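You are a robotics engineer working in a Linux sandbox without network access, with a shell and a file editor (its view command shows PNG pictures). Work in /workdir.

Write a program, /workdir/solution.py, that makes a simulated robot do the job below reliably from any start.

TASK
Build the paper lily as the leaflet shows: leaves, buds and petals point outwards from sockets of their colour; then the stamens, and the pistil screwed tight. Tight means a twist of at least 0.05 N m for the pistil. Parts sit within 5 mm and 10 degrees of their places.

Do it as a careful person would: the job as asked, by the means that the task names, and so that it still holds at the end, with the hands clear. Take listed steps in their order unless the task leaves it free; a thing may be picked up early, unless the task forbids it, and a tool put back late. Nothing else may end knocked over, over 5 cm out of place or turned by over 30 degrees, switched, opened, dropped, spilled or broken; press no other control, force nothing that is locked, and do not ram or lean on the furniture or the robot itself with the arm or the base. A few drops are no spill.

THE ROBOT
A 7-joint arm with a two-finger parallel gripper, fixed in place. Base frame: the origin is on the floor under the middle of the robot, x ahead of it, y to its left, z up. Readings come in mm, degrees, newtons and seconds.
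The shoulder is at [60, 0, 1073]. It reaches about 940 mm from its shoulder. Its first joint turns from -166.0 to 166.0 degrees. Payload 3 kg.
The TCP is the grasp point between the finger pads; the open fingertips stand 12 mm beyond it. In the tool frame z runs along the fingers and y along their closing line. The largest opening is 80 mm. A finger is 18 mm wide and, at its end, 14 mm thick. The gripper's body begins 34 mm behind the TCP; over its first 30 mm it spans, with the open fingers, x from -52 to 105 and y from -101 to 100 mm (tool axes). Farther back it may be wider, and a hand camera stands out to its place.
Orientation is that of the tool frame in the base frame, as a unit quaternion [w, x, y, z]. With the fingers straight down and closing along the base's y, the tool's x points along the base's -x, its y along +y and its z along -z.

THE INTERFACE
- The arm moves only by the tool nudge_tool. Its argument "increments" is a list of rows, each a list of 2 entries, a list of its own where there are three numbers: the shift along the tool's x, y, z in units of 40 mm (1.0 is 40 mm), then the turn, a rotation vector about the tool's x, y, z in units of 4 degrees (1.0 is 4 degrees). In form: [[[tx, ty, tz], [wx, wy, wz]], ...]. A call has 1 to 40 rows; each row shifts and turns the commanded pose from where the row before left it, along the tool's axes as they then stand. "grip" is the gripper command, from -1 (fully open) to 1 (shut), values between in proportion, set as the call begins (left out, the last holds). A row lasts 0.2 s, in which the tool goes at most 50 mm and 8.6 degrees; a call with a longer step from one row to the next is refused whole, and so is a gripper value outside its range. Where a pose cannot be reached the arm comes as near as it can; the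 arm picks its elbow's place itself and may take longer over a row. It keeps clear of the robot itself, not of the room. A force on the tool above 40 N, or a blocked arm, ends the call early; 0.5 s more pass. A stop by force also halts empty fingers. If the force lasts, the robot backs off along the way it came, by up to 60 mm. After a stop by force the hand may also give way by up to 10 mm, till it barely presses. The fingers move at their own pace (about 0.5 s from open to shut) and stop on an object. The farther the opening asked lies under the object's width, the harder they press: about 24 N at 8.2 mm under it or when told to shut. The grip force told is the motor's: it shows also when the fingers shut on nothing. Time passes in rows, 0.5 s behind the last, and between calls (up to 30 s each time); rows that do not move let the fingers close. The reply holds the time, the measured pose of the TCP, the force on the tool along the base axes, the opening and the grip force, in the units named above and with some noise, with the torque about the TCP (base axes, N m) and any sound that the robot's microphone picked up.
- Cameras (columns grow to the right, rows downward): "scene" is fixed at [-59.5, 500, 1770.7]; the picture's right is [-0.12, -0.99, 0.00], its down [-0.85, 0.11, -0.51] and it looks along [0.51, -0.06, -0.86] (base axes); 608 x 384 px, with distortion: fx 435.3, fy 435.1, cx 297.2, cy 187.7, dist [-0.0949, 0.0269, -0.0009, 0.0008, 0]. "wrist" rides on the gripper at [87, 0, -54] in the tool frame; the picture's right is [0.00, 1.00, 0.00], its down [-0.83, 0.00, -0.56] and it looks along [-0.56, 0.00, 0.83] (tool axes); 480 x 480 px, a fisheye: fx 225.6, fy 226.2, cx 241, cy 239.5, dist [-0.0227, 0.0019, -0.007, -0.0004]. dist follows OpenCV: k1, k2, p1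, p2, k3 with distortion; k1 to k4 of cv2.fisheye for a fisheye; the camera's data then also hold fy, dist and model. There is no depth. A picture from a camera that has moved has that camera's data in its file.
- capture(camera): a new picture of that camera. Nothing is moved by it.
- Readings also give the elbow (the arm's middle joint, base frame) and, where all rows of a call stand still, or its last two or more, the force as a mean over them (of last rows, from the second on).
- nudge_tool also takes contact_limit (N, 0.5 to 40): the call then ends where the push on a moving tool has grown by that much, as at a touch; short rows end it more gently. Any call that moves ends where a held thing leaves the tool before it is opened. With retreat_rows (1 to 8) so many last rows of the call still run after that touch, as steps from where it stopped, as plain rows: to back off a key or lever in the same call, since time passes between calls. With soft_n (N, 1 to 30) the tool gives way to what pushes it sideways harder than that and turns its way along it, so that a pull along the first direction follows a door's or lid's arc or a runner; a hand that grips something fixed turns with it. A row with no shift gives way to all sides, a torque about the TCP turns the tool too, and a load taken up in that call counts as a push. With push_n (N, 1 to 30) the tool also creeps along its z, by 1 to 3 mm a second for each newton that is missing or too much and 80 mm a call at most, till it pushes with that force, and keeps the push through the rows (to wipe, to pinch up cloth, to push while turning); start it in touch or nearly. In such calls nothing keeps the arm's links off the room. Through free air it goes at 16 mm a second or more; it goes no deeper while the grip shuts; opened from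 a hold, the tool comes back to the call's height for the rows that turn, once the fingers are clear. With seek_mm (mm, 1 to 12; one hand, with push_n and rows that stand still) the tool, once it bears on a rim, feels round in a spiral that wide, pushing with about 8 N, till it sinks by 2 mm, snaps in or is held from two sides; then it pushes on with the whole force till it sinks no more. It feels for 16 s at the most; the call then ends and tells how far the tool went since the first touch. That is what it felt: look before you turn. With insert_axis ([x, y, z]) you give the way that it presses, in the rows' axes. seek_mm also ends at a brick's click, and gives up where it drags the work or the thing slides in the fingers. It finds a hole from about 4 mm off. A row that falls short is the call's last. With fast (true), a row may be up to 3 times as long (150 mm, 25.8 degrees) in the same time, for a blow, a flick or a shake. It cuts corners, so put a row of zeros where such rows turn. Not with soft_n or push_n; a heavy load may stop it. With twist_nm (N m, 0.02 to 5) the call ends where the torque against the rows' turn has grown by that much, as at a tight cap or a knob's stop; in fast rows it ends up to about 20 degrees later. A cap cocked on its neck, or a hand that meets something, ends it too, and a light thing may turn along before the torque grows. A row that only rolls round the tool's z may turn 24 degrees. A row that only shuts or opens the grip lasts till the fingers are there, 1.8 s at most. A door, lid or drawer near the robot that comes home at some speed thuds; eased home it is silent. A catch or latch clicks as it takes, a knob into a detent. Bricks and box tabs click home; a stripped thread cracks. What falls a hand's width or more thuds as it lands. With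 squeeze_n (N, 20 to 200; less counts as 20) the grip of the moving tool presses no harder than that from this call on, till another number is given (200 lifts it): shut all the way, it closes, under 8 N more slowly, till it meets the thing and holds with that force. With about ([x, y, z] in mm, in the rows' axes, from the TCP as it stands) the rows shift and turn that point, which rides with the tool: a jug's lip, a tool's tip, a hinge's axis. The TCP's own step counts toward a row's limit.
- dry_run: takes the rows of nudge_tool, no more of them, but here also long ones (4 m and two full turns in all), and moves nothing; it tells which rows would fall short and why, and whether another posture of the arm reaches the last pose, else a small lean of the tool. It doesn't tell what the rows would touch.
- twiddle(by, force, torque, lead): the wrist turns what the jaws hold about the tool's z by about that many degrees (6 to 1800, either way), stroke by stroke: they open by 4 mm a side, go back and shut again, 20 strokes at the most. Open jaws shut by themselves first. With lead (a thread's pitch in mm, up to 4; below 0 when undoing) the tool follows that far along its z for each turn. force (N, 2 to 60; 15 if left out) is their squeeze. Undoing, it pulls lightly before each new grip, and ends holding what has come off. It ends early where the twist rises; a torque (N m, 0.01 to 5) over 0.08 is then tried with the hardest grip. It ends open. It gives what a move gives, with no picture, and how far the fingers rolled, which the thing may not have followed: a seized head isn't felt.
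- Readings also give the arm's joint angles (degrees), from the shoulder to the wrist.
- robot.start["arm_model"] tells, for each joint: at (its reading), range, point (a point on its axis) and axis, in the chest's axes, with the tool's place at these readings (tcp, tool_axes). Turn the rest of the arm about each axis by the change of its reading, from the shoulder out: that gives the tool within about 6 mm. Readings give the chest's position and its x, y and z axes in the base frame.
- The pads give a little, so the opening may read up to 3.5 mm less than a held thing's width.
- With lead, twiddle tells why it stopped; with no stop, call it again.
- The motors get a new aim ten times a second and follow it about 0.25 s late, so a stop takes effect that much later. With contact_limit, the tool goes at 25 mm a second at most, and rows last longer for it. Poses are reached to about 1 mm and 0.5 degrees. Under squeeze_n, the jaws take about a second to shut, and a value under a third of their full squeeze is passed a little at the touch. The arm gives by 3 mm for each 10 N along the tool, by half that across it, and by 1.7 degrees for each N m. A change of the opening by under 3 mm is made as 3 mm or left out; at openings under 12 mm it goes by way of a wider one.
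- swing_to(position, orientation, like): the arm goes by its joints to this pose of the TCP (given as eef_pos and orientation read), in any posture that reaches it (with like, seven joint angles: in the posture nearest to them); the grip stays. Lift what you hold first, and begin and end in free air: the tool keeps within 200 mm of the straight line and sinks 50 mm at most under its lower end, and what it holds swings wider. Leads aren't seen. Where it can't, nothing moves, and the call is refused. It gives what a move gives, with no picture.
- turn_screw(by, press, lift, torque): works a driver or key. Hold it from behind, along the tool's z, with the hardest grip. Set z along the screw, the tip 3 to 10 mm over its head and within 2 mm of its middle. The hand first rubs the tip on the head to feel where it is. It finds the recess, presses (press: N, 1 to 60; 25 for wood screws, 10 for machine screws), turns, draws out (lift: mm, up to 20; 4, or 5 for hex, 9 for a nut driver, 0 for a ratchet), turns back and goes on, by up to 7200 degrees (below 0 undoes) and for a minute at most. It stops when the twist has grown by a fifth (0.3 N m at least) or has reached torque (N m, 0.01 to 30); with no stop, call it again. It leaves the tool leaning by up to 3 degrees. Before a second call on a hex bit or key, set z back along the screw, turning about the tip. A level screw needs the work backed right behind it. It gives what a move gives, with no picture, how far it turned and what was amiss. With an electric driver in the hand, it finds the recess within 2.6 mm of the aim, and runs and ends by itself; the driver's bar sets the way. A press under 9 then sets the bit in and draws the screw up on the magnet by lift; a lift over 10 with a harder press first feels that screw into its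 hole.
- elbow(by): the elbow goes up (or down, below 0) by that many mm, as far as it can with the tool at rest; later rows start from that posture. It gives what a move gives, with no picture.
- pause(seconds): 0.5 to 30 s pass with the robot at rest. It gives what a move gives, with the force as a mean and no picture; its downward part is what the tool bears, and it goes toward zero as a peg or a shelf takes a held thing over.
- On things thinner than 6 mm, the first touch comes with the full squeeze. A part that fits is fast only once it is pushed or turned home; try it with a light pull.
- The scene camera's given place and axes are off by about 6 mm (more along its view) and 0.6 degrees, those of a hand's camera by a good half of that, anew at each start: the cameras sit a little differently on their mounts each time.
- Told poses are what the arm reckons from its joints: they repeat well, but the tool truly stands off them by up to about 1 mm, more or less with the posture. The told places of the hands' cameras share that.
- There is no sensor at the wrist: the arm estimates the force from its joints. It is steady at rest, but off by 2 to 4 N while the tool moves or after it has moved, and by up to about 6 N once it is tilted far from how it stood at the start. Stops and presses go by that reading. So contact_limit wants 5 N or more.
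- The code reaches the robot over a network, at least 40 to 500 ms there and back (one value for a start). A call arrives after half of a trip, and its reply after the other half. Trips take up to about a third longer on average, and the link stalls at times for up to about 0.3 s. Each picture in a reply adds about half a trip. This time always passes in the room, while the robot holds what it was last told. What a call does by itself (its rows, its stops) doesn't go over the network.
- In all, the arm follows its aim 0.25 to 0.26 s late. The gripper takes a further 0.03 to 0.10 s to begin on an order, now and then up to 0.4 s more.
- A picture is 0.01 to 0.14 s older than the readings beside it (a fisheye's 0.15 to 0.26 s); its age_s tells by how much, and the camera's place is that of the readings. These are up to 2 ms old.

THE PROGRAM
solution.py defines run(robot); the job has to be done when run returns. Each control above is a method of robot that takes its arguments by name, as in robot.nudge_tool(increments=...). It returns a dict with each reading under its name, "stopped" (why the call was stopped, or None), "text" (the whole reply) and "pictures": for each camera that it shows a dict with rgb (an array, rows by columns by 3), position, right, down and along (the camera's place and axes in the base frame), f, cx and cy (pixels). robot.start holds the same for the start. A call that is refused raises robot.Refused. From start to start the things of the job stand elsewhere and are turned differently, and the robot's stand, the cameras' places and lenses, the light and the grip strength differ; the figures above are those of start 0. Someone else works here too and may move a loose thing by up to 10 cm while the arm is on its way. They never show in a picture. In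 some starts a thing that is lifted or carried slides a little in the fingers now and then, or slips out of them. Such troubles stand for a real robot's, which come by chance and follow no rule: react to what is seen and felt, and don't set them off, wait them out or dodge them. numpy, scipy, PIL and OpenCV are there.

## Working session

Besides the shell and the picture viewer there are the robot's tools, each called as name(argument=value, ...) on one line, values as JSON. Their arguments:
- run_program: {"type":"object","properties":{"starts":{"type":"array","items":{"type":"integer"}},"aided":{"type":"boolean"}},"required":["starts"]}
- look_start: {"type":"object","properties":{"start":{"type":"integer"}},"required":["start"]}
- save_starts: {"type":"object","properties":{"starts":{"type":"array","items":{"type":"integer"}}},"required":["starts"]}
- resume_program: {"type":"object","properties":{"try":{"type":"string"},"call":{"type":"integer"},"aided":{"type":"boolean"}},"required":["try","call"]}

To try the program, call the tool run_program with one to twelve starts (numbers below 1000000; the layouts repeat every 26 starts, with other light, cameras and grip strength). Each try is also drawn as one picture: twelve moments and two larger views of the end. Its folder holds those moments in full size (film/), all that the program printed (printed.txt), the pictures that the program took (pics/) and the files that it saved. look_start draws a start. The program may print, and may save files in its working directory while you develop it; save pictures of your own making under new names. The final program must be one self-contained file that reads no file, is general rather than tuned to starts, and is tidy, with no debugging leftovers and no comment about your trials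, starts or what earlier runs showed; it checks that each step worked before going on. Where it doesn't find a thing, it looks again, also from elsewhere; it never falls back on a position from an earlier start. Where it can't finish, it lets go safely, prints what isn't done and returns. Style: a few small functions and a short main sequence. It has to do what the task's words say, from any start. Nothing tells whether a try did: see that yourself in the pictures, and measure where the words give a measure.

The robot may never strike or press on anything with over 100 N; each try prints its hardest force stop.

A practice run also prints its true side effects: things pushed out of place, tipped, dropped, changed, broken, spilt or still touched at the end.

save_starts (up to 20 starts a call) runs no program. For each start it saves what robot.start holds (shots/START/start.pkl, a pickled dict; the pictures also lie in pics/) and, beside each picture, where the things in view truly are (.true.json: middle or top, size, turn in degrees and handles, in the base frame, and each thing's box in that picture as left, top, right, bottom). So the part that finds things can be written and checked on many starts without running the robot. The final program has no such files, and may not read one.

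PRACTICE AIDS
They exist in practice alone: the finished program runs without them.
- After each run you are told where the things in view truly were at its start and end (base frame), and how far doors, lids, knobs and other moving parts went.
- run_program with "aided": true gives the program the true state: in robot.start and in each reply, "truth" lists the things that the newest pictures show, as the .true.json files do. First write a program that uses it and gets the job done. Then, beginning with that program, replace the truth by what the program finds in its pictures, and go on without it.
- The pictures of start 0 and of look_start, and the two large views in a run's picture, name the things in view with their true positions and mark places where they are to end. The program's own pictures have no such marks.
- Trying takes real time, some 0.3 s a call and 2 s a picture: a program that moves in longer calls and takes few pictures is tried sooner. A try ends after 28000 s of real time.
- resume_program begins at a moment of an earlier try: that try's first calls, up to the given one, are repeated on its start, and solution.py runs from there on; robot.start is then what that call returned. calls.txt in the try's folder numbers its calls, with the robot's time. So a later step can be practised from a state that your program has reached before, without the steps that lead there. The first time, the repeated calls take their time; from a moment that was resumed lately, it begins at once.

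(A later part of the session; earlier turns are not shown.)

```bash
cd /workdir; cat src/p1_shapes.py; cat dev/tail.py; cat tmp/ed.py; cat sm; cat lg
```

```text
# ---------------------------------------------------------------- shapes

def box(low, high):
    return np.array(list(product(*zip(low, high))), float)


def pillar(width, bottom, top):
    return box((-width / 2, -width / 2, bottom), (width / 2, width / 2, top))


def prism(outline, left, right):
    """A body with the given outline in x and z."""
    return np.array([(x, y, z) for x, z in outline for y in (left, right)], float)


def spindle(start, end, radii, stations=(0, 1), sides=12):
    """A round body with the given radii at fractions of its length."""
    along = np.subtract(end, start)
    across = unit(np.cross(along, (0.1, 1, 0.01)))
    ring = np.array([turn(unit(along), 360 * side / sides)[:3, :3] @ across for side in range(sides)])
    return np.vstack([start + station * along + size * ring for station, size in np.broadcast(stations, radii)])


def drum(size, bottom, top, sides=16):
    return spindle(bottom * Z, top * Z, size, sides=sides)


def blade(root, length, slope, belly, widths, lifts):
    """The facets of a bent sheet that grows along x, with its rims lifted."""
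    stations = [0, 6, 14, 25, 37, 50, 62, 74, 84, 93, 100]
    angles = np.radians(np.polyval(slope, (np.arange(101) + 0.5) / 100))
    ahead = np.outer(np.cos(angles), X) + np.outer(np.sin(angles), Z)
    spine = root + (np.cumsum(ahead, 0) - ahead)[stations] * length / 100
    sideways = np.outer([*widths, 0.3], Y)
    upwards = np.cross(ahead[stations], Y) * np.c_[[*lifts, 0]]
    section = ((-1, 1), (-0.5, belly), (0, 0), (0.5, belly), (1, 1))
    grid = np.stack([spine + side * sideways + lift * upwards for side, lift in section], 1)
    return [grid[i:i + 2, j:j + 2].reshape(4, 3) for i in range(10) for j in range(4)]


class Shape:
    """A thing as groups of convex pieces with their colour, listed from the bottom up."""

    def __init__(self, name, *groups, grain=1.5):
        self.name, self.layers, self.grain = name, groups, grain
        self.colours = np.array([colour for colour, pieces in groups for _ in pieces])
        self.groups = np.array([index + 1 for index, (_, pieces) in enumerate(groups) for _ in pieces])
        self.pieces = [piece for _, pieces in groups for piece in pieces]
        self.corners = np.vstack(self.pieces)

    @cached_property
    def facets(self):
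        """Triangles, their normals scaled by the area that they can show, and their colours."""
        triangles, shares, colours = [], [], []
        for piece, colour in zip(self.pieces, self.colours):
            faces = [[0, 1, 2], [1, 2, 3]] if len(piece) == 4 else ConvexHull(piece).simplices
            triangles += list(piece[faces])
            shares += [0.5 if len(piece) == 4 else 0.25] * len(faces)
            colours += [colour] * len(faces)
        a, b, c = np.swapaxes(triangles, 0, 1)
        return np.array(triangles), np.cross(b - a, c - a) * np.c_[shares], np.array(colours)

    @cached_property
    def probes(self):
        """A few points spread evenly over the surface, with their normals, scaled to a total of 1, and their colours."""
        triangles, normals, colours = self.facets
        areas = np.linalg.norm(normals, axis=1)
        picks = np.searchsorted(np.cumsum(areas), np.linspace(0.002, 0.998, 200) * areas.sum())
        points = np.einsum("nk,nkd->nd", np.random.default_rng(0).dirichlet([1, 1, 1], 200), triangles[picks])
        return points, normals[picks] / areas[picks, None] / 200, colours[picks]

    @cached_property
    def skin(self):
        """Points all over the surface, for checking clearances."""
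        points = []
        for a, b, c in self.facets[0]:
            steps = int(np.linalg.norm([b - a, c - a, c - b], axis=1).max() / self.grain) + 1
            i, j = np.triu_indices(steps + 1)
            points.append(a + np.outer(i / steps, b - a) + np.outer(1 - j / steps, c - a))
        points = np.vstack(points)
        return points[np.unique(np.round(points / self.grain), axis=0, return_index=True)[1]]

    @cached_property
    def middle(self):
        return self.probes[0].mean(0)


# Parts have their origin in the collar above the peg, x towards their tip and z up along the peg.
PEG = [pillar(5.9, -13.9, -3.1), pillar(8.6, -3.1, 3.1)]
LEAF = Shape("leaf", ("green", PEG + blade(
    (4.5, 0, 0.6), 106.9, (-46.7, 26.4, 11.6), 0.4, (4.3, 7.6, 10.4, 13.3, 15.0, 15.4, 14.0, 11.3, 7.9, 3.7),
    (3.0, 4.8, 6.7, 7.3, 8.7, 9.6, 9.3, 5.8, 4.4, 2.6))))
PINK = Shape("pink petal", ("pink", PEG + blade(
    (2.3, 0, 0.7), 97.0, (-10.2, -28.6, 29.8), 0.3, (2.4, 8.3, 13.1, 17.7, 21.6, 22.9, 20.8, 17.1, 12.4, 6.5),
    (0.7, 1.5, 2.5, 3.1, 3.2, 5.2, 5.0, 3.3, 2.5, 1.3))))
RED = Shape("red petal", ("red", PEG + blade(
    (3.0, 0, 0.8), 96.3, (-60.6, 4.0, 34.5), 0.2, (4.0, 8.9, 14.1, 19.4, 24.3, 27.1, 25.1, 20.4, 15.1, 7.7),
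    (1.1, 2.2, 3.8, 5.1, 5.6, 7.5, 8.3, 5.8, 4.0, 2.3))))
BUD = Shape(
    "bud", ("lime", [spindle((0.4, 0, 2), (8.2, 0, 9.5), 2.2), spindle((8.2, 0, 9.5), (31.2, 0, 16.5), 2.2)]),
    ("yellow", PEG + [spindle((31.2, 0, 16.5), (82.8, 0, 33), (1.2, 3.5, 6.5, 7.7, 8.9, 8.5, 7.9, 5.8, 4.0, 0.8),
                              (0, 0.06, 0.15, 0.28, 0.42, 0.56, 0.7, 0.82, 0.92, 1))]))
STAMENS = Shape("stamen ring", ("lime", [drum(7, 0, 12.7)]), ("orange", [
    apply(turn(Z, angle), spindle((21, -5.9, 49.7), (21, 5.9, 49.7), 2.1, sides=6)) for angle in range(0, 360, 60)]))
PISTIL = Shape("pistil", ("lime", [
    spindle(0 * Z, 18.9 * Z, (5.1, 5.1, 3), (0, 0.73, 1)), drum(3, 18.9, 50.2),
    spindle(50.2 * Z, 68.1 * Z, (3, 7.9, 7.9, 5.5), (0, 0.28, 0.88, 1))]))

# Where the parts end, in the frame of the stand, in the leaflet's order.
SEATS = {shape: [turn(Z, angle) @ shift(offset, 0, height) for angle in angles] for shape, offset, height, angles in (
    (LEAF, 48, 36.6, (90, 210, 330)), (BUD, 48, 36.6, (30, 150)), (PINK, 21, 109.6, (90, 210, 330)),
    (RED, 18, 116.1, (30, 150, 270)), (STAMENS, 0, 113, (0,)), (PISTIL, 0, 128, (0,)))}

# The pitch with which a part lies on the table, the right way up.
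RESTING = {LEAF: 17, PINK: 20, RED: 24}
# The attitudes in which the other parts stay put.
STEADY = {BUD: [turn(X, 80), turn(X, -80), turn(Y, 27)], STAMENS: [np.eye(4)], PISTIL: [np.eye(4)]}
# How far above its seat a part meets the stud; pegs meet their socket's rim 11 mm above it.
LEADS = {STAMENS: 25, PISTIL: 10}


def sockets(shape, depth):
    return [apply(seat, pillar(11.3, -3.1 - depth, -3.1)) for seat in SEATS[shape]]


def holes(*shapes):
    return [apply(seat, pillar(6.8, -3.2, -3.1)) for shape in shapes for seat in SEATS[shape]]


STAND = Shape(
    "stand", ("stone", [drum(68, 0, 22, 48)]), ("green", sockets(LEAF, 11.5)), ("yellow", sockets(BUD, 11.5)),
    ("dark", holes(LEAF, BUD)), ("green", [drum(5.6, 22, 88), drum(28, 88, 94, 32), drum(7.5, 94, 113)]),
    ("pink", sockets(PINK, 12.5)), ("dark", holes(PINK)), ("crimson", sockets(RED, 19)), ("dark", holes(RED)),
    ("stone", [drum(2.7, 113, 138)]))
BOARD = Shape("board", ("wood", [box((-115, -105, 0), (115, 105, 10))]), grain=4)
HOLDER = Shape("holder", ("wood", [pillar(11.3, -14.1, -3.1)]), ("dark", [pillar(6.8, -3.2, -3.1)]))
LEAFLET = Shape("leaflet", ("stone", [prism([(-96, 0), (96, 0), (0, 268)], -210, 210)]))
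EASEL = Shape("easel", ("stone", [LEAFLET.corners * (1.08, 1.04, 1.02)]), grain=7)  # the room kept round the leaflet


# How far a pose may be off, in mm and degrees, for a part that lies about and for one that was put into a socket.
LYING, SOCKETED = (3, 8), (0.8, 0.8, 0.3, 2, 2, 2)
FLAT = (4, 4, 0.1, 0.01, 0.01, 2)  # and for a thing that stands flat


@dataclass(eq=False)
class Thing:
    shape: Shape
    pose: np.ndarray
    doubt: tuple = LYING
    barred: list = field(default_factory=list)  # the grips that have failed on it

    @property
    def middle(self):
        return apply(self.pose, self.shape.middle)

    @property
    def skin(self):
        return apply(self.pose, self.shape.skin)

    @property
    def plugged(self):
        """Whether it stands with its peg in a socket."""
        return self.shape not in LEADS and tilt(self.pose) < 10

    @property
    def grips(self):
        return [grip for grip in grips(self.shape) if grip not in self.barred]


def both_fingers(opening, *pieces):
    return [(piece + opening / 2 * Y) * (1, side, 1) for piece in pieces for side in (1, -1)]


PAD = np.array([(-9.3, -5.2), (9.3, -5.2), (9.3, 8.26), (5.4, 12.16), (-5.4, 12.16), (-9.3, 8.26)])


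def pads(opening):
    """The black pads as the camera sees them, in the tool frame."""
    pad = np.vstack([prism(PAD, 0.84, 9), prism(PAD * 0.946 + (0, 0.19), 0, 0)])
    return Shape("pads", ("dark", both_fingers(opening, pad)))


def knuckles(opening):
    links = [((8, -5.2), (14.5, -5.2), (14, -18), (26, -18)), ((14, -18), (27, -18), (11, -24), (11, -35), (27, -35))]
    return both_fingers(opening, *(np.array([(x, y, z) for x in (-10, 10) for y, z in link]) for link in links))


def screen(opening):
    """The parts of the hand that block the camera's view."""
    body = [prism([(21, -35.7), (28, -100)], y, y + 20) for y in range(-100, 100, 20)]
    return both_fingers(opening, prism(PAD, 0, 14)) + knuckles(opening) + body


def fingers(opening):
    return both_fingers(opening, box((-9, 0, -6), (9, 14, 12.2))) + knuckles(opening)


FINGERTIPS = Shape("fingertips", ("dark", fingers(0)[:2]))
LENS = (87, 0, -54)
# The rest of the hand: body, connector, camera, the camera's bracket, flange and wrist.
PALM = [np.vstack([box((-x, -y, z), (x, y, -60)) for x, y, z in (
            (21, 60, -34.7), (13, 92, -34.7), (15, 98, -39.5), (20, 102, -48), (28, 102, -100))]),
        box((-52, -17, -82), (-25, 17, -45)), prism([(100, -53), (116, -72), (93, -87), (77, -68)], -15, 15),
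        prism([(25, -92), (80, -67), (88, -82), (25, -110)], -6, 6), drum(40, -115, -100, 8), drum(52, -270, -115, 8)]


# ======== development hooks (not part of the final program)
import pickle as _pk, time as _time, traceback as _tb, sys as _sys
_L = open('log.txt', 'w'); _V = []; _F = []; _S = {'n': 0, 'arm': None, 'depth': 0, 'scene': None}; _t0 = _time.process_time()
def _eul(p): return ' '.join('%.1f' % v for v in np.r_[p[:3, 3], Rotation.from_matrix(p[:3, :3]).as_euler('ZYX', degrees=True)])
def _v(a): return ' '.join('%.1f' % v for v in np.ravel(a))
def _log(*a):
    print('c%d' % _S['n'], '  ' * _S['depth'], *a, file=_L, flush=True)
def _desc(g, sh):
    e = Rotation.from_matrix(((turn(Y, 17.7) if sh is BUD else np.eye(4)) @ g.tool @ turn(X, 180))[:3, :3]).as_euler('XYZ', degrees=True)
    return 'r%.0fl%.0f%s' % (e[0], e[1], 'i' if abs(e[2]) > 90 else 'o')
_call = Arm.call
def _c(self, control, **k):
    _S['n'] += 1; _S['arm'] = self
    r = _call(self, control, **k)
    snd = [l for l in self.reading['text'].split('\n') if 'sound' in l.lower() or 'heard' in l.lower()]
    if snd: _log('SOUND', snd)
    if r or 'squeeze_n' in k or control != 'nudge_tool':
        _log(control, {a: b for a, b in k.items() if a in ('contact_limit', 'squeeze_n', 'by')}, 'op %.1f g%.0f' % (self.opening, self.reading['gripper_force']), 'F', _v(self.reading['contact_force']), (r or '')[:90] if control != 'twiddle' else (r, _v(self.pose[:3, 3]), self.reading['text'][:300]))
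    return r
Arm.call = _c
_look = Arm.look
def _l(self):
    v = _look(self); _S['n'] += 1; v.n = len(_V)
    _V.append(dict(rgb=v.rgb, tool=v.tool, opening=v.opening, mount=self.camera.mount, call=_S['n'], angles=self.angles)); return v
Arm.look = _l
_vi = View.__init__
def _i(self, camera, rgb, tool, opening): _vi(self, camera, rgb, tool, opening); self.rgb = rgb
View.__init__ = _i
_refine = refine
def refine(shape, pose, views, doubt=(6, 10), reaches=(6, 4, 3, 2, 1.5), held=False):
    frame = views[0].tool if held else np.eye(4)
    p, q = _refine(shape, pose, views, doubt, reaches, held); who = _sys._getframe(1)
    while who.f_code.co_name.startswith('<'): who = who.f_back
    who = who.f_code.co_name
    if who not in ('search', 'find_holders', 'find_stand', 'find_furniture', 'track', 'find_swung'): _fit(who, shape, pose, p, q, views, frame)
    _S['q'] = _S.get('q', [])[-1:] + [q]
    return p, q
def _fit(who, shape, pose, p, q, views, frame, extra=''):
    _log('f%d' % len(_F), who, shape.name, 'v', *[v.n for v in views], 'q %.2f' % q + extra, 'd', _v(difference(pose, p)))
    _F.append((shape.name, frame @ pose, frame @ p, [v.n for v in views], q, who))
_track = track
def track(shape, pose, views, doubt, held=False):
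    frame = views[0].tool if held else np.eye(4)
    p, q = _track(shape, pose, views, doubt, held)
    _fit(_sys._getframe(1).f_code.co_name, shape, pose, p, q, views, frame, ' (%.2f %.2f)' % tuple(_S['q'])); return p, q
_search = search
def search(shape, spot, views):
    p, q = _search(shape, spot, views); _fit('search', shape, shift(spot), p, q, views, np.eye(4)); return p, q
def _wrap(name, before=None, after=None):
    f = globals().get(name)
    if f is None: return
    def g(*a, **k):
        if before: _log(name, before(*a, **k))
        _S['depth'] += 1
        try: r = f(*a, **k)
        finally: _S['depth'] -= 1
        if after: _log(name, '->', after(r, *a, **k))
        return r
    globals()[name] = g
_ti = Trouble.__init__
def _tr(self, *a): _ti(self, *a); _log('TROUBLE', *a); _S.setdefault('tr', []).append('c%d %s' % (_S['n'], str(a[0])[:60]))
Trouble.__init__ = _tr
def _site(s): return '%s(%s)' % (s.socket.shape.name[:5] if s.socket else 'table%d' % s.cost, _eul(s.pose))
def _snap(scene):
    if scene.stand: _S.setdefault('scenes', []).append((_S['n'], [(k, t.shape.name, t.pose.copy()) for k in ('furniture', 'loose', 'mounted') for t in getattr(scene, k)] + [('stand', 'stand', scene.stand.pose.copy())], scene.top))
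    return ''
_wrap('advance', lambda arm, sc, sh: '=== %s m%d cpu%d' % (sh.name, len(sc.mounted), _time.process_time() - _t0) + _snap(sc))
_wrap('inspect', None, lambda r, arm, sc, p: p.shape.name + ' ' + _eul(p.pose) + ' r%d low %.1f' % (radius(p.middle), p.skin[:, 2].min() - TABLE) + _snap(sc))
_wrap('carry', lambda arm, sc, p, v, m, *a: 'none' if not m.grip else '%.1f %s %s gap %.1f' % (m.cost, _desc(m.grip, p.shape), _site(m.target), m.target.gap(m.grip)))
_glide = Arm.glide
def _g(self, *goals, **k):
    r = _glide(self, *goals, **k)
    if r == 'the arm fell short' or 'push_n' in k: _log('PUSH' if 'push_n' in k else 'SHORT', _v(difference(goals[-1], self.pose)), 'z %.1f' % (self.pose[2, 3] - TABLE), 'F', _v(self.reading['contact_force']), 'st %d' % stretch(goals[-1]), *([self.angles.round().astype(int), self.reading['text'][:160].replace('\n', '|')] if r else []))
    return r
Arm.glide = _g
_wrap('take_hold', None, lambda r, arm, sc, p, g, v: 'held-plan ' + _v(difference(inverse(g.tool), arm.held.pose)))
_wrap('insert', lambda arm, sc, s: _site(s) + ' gap %.1f' % s.gap(held_grip(arm)) + _snap(sc))
_wrap('let_go', lambda arm, sc, p: 'off ' + _v(difference(np.eye(4), inverse(p) @ arm.pose @ arm.held.pose)))
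_wrap('lay', lambda arm, sc, s, *a: _site(s))
for _n in ('free_hand', 'swing_over', 'seek', 'coax', 'clear', 'shift_stand', 'tighten', 'gather'): _wrap(_n, lambda *a: '')
_wrap('stroke', None, lambda r, arm, sc, p, w, pu, op: 'op%d x%d about x%d %d ' % (op, *apply(inverse(p.pose), [w[1], w[0]])[:, 0], w[2]) + (_desc(Grip(turn(Z, -azimuth(r[0][:3, 3] - SHOULDER)) @ r[0], 0, 0), None) + ' at ' + _v(apply(inverse(p.pose), apply(r[0], 12 * Z))) + ' st%d' % max(map(stretch, r)) + ' exp ' + _eul(pivoted(w[0], Z, w[2]) @ p.pose) if r else 'none'))
_wrap('locate_stand', None, lambda r, arm, sc: _eul(sc.stand.pose))
_wrap('survey', None, lambda r, arm, sc, *a: 'stand %s r%d loose %d' % (_eul(sc.stand.pose), radius(sc.stand.pose[:3, 3]), len(sc.loose)) + _snap(sc))
_si = Scene.__init__
def _s(self, *a): _si(self, *a); _S['scene'] = self
Scene.__init__ = _s
_run = run
def run(robot):
    try: _run(robot)
    except Exception: _log(_tb.format_exc()); print(_tb.format_exc()[-400:])
    sc = _S['scene']; _snap(sc)
    print('mounted', len(sc.mounted), 'calls', _S['n'], 'cpu %d' % (_time.process_time() - _t0), 'troubles', len(_S.get('tr', [])), _S.get('tr', [])[:4])
    _pk.dump(dict(views=_V, fits=_F, scenes=_S['scenes'], start=dict(robot.start)), open('dump.pkl', 'wb'))
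_find_swung = find_swung
def find_swung(shape, pose, view):
    p = _find_swung(shape, pose, view); _fit('find_swung', shape, pose, p, 0, [view], view.tool); return p
import re,sys
def sub(f,a,b):
    p='/workdir/'+('src/' if not f.startswith('dev') else '')+f; import glob; p=glob.glob(p+'*')[0]; s=open(p).read()
    assert s.count(a)==1,(f,s.count(a),a[:70]); open(p,'w').write(s.replace(a,b))
def fn(f,name,new):
    """replace a top-level def (or a method, if name starts with spaces)"""
    import glob; p=glob.glob('/workdir/src/'+f+'*')[0]; s=open(p).read(); ind=name[:len(name)-len(name.lstrip())]
    m=re.search(r'^%sdef %s\(.*?(?=\n+%s\S|\n+\S|\Z)'%(ind,name.strip(),ind),s,re.S|re.M); assert m,name
    open(p,'w').write(s[:m.start()]+new.strip('\n')+s[m.end():]+('\n' if m.end()==len(s) else ''))
#!/bin/bash
# sm run from to : summary
W=${W:-120} ./lg $1 $2 $3 "carry|regrip|held-plan|TROUBLE|let_go|inspect ->|===|cl[0-9]|swing|stroke| lay |insert|SOUND|SHORT|PUSH${4:+|$4}" | sed 's/ petal//; s/take_hold -> //; s/ -0\.0/ 0/g; s/ 0\.0/ 0/g; s/\([0-9][0-9]\)\.[0-9]/\1/g; s/advance === //; s/inspect -> /@/'
#!/bin/bash
# lg run from to [pattern]
awk -v a=$2 -v b=$3 '{n=substr($1,2)+0} n>=a && n<=b' /workdir/runs/$1/log.txt | sed 's/  */ /g; s/: the force on the tool changed.*//; s/nudge_tool //; s/{.contact_limit.: \([0-9]*\)}/cl\1/; s/{.squeeze_n.: \([0-9]*\)}/sq\1/' | grep -E "${4:-.}" | cut -c1-${W:-140}
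```

```bash
cd /workdir; for r in runs/03[89]_* runs/04[012]_*; do echo -n "$(basename $r): "; grep -E "follow board" $r/log.txt | awk '{for(i=1;i<=NF;i++) if($i=="q") q=$(i+1); n++; if(q<0.2) l++; else if(q<0.4) m++} END{print n, "low", l+0, "mid", m+0}'; done; ls tmp/*.py | wc -l; cat dev/show.py | head -60
```

```text
038_start28:  low 0 mid 0
038_start29:  low 0 mid 0
038_start30:  low 0 mid 0
038_start31:  low 0 mid 0
038_start32:  low 0 mid 0
038_start35:  low 0 mid 0
039_start29:  low 0 mid 0
040_start53:  low 0 mid 0
040_start54:  low 0 mid 0
040_start55:  low 0 mid 0
040_start59:  low 0 mid 0
040_start62:  low 0 mid 0
040_start63:  low 0 mid 0
040_start64:  low 0 mid 0
041_start53: 17 low 0 mid 0
041_start79: 13 low 0 mid 0
041_start80: 14 low 0 mid 0
041_start81: 8 low 0 mid 0
041_start82: 16 low 0 mid 0
041_start83: 19 low 0 mid 0
041_start84: 13 low 0 mid 0
041_start85: 19 low 0 mid 0
042_start81: 13 low 0 mid 0
042_start83: 32 low 0 mid 0
042_start84: 9 low 0 mid 0
042_start86: 25 low 9 mid 0
042_start87: 15 low 0 mid 0
042_start88: 8 low 2 mid 0
36
from lib import *
SHP={s.name:s for s in [*MARKS,STAND,HOLDER,BOARD,LEAFLET,EASEL]}; SHP['flower']=STAND
def load(run):
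    d=pickle.load(open('/workdir/runs/'+run+'/dump.pkl','rb')); s=d['start']
    def view(i):
        v=d['views'][i]; cam=Camera(s['pictures']['wrist'],tool_of(s)); cam.mount=v['mount']
        return View(cam,v['rgb'],v['tool'],v['opening'])
    return d,view
def scene_at(d,call):
    n,things,top=[s for s in d['scenes'] if s[0]<=call][-1]
    S=Scene(Joints(d['start'])); S.top=top
    for k,name,p in things:
        if k=='stand': S.stand=Thing(STAND,p)
        else: getattr(S,k).append(Thing(SHP[name],p))
    return S
def sheet(ims,cols,name='tmp/a.png'):
    while len(ims)%cols: ims.append(ims[0]*0)
    cv2.imwrite('/workdir/'+name,np.vstack([np.hstack(ims[i:i+cols]) for i in range(0,len(ims),cols)]))
if __name__=='__main__':
    d,view=load(sys.argv[1]); ims=[]; size=int(os.environ.get('S',330))
    for a in sys.argv[2:]:
        if a[0]=='v': ims.append(cv2.resize(d['views'][int(a[1:])]['rgb'][...,::-1],(size,size),interpolation=cv2.INTER_AREA)); cv2.putText(ims[-1],a,(3,14),0,.5,(0,0,255),1); continue
        f,_,k=a[1:].partition('.'); name,p0,p,vs,q,who=d['fits'][int(f)]
        for i in ([vs[int(k)]] if k else vs):
            ims.append(draw(view(i),[(SHP[name],p)],size,pad=int(os.environ.get('P',24)))); cv2.putText(ims[-1],f'f{f} v{i} {who} {q:.2f}',(3,14),0,.5,(0,0,255),1)
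    sheet(ims,min(len(ims),int(os.environ.get('C',4))))grep: runs/039_start29/log.txt: No such file or directory
```

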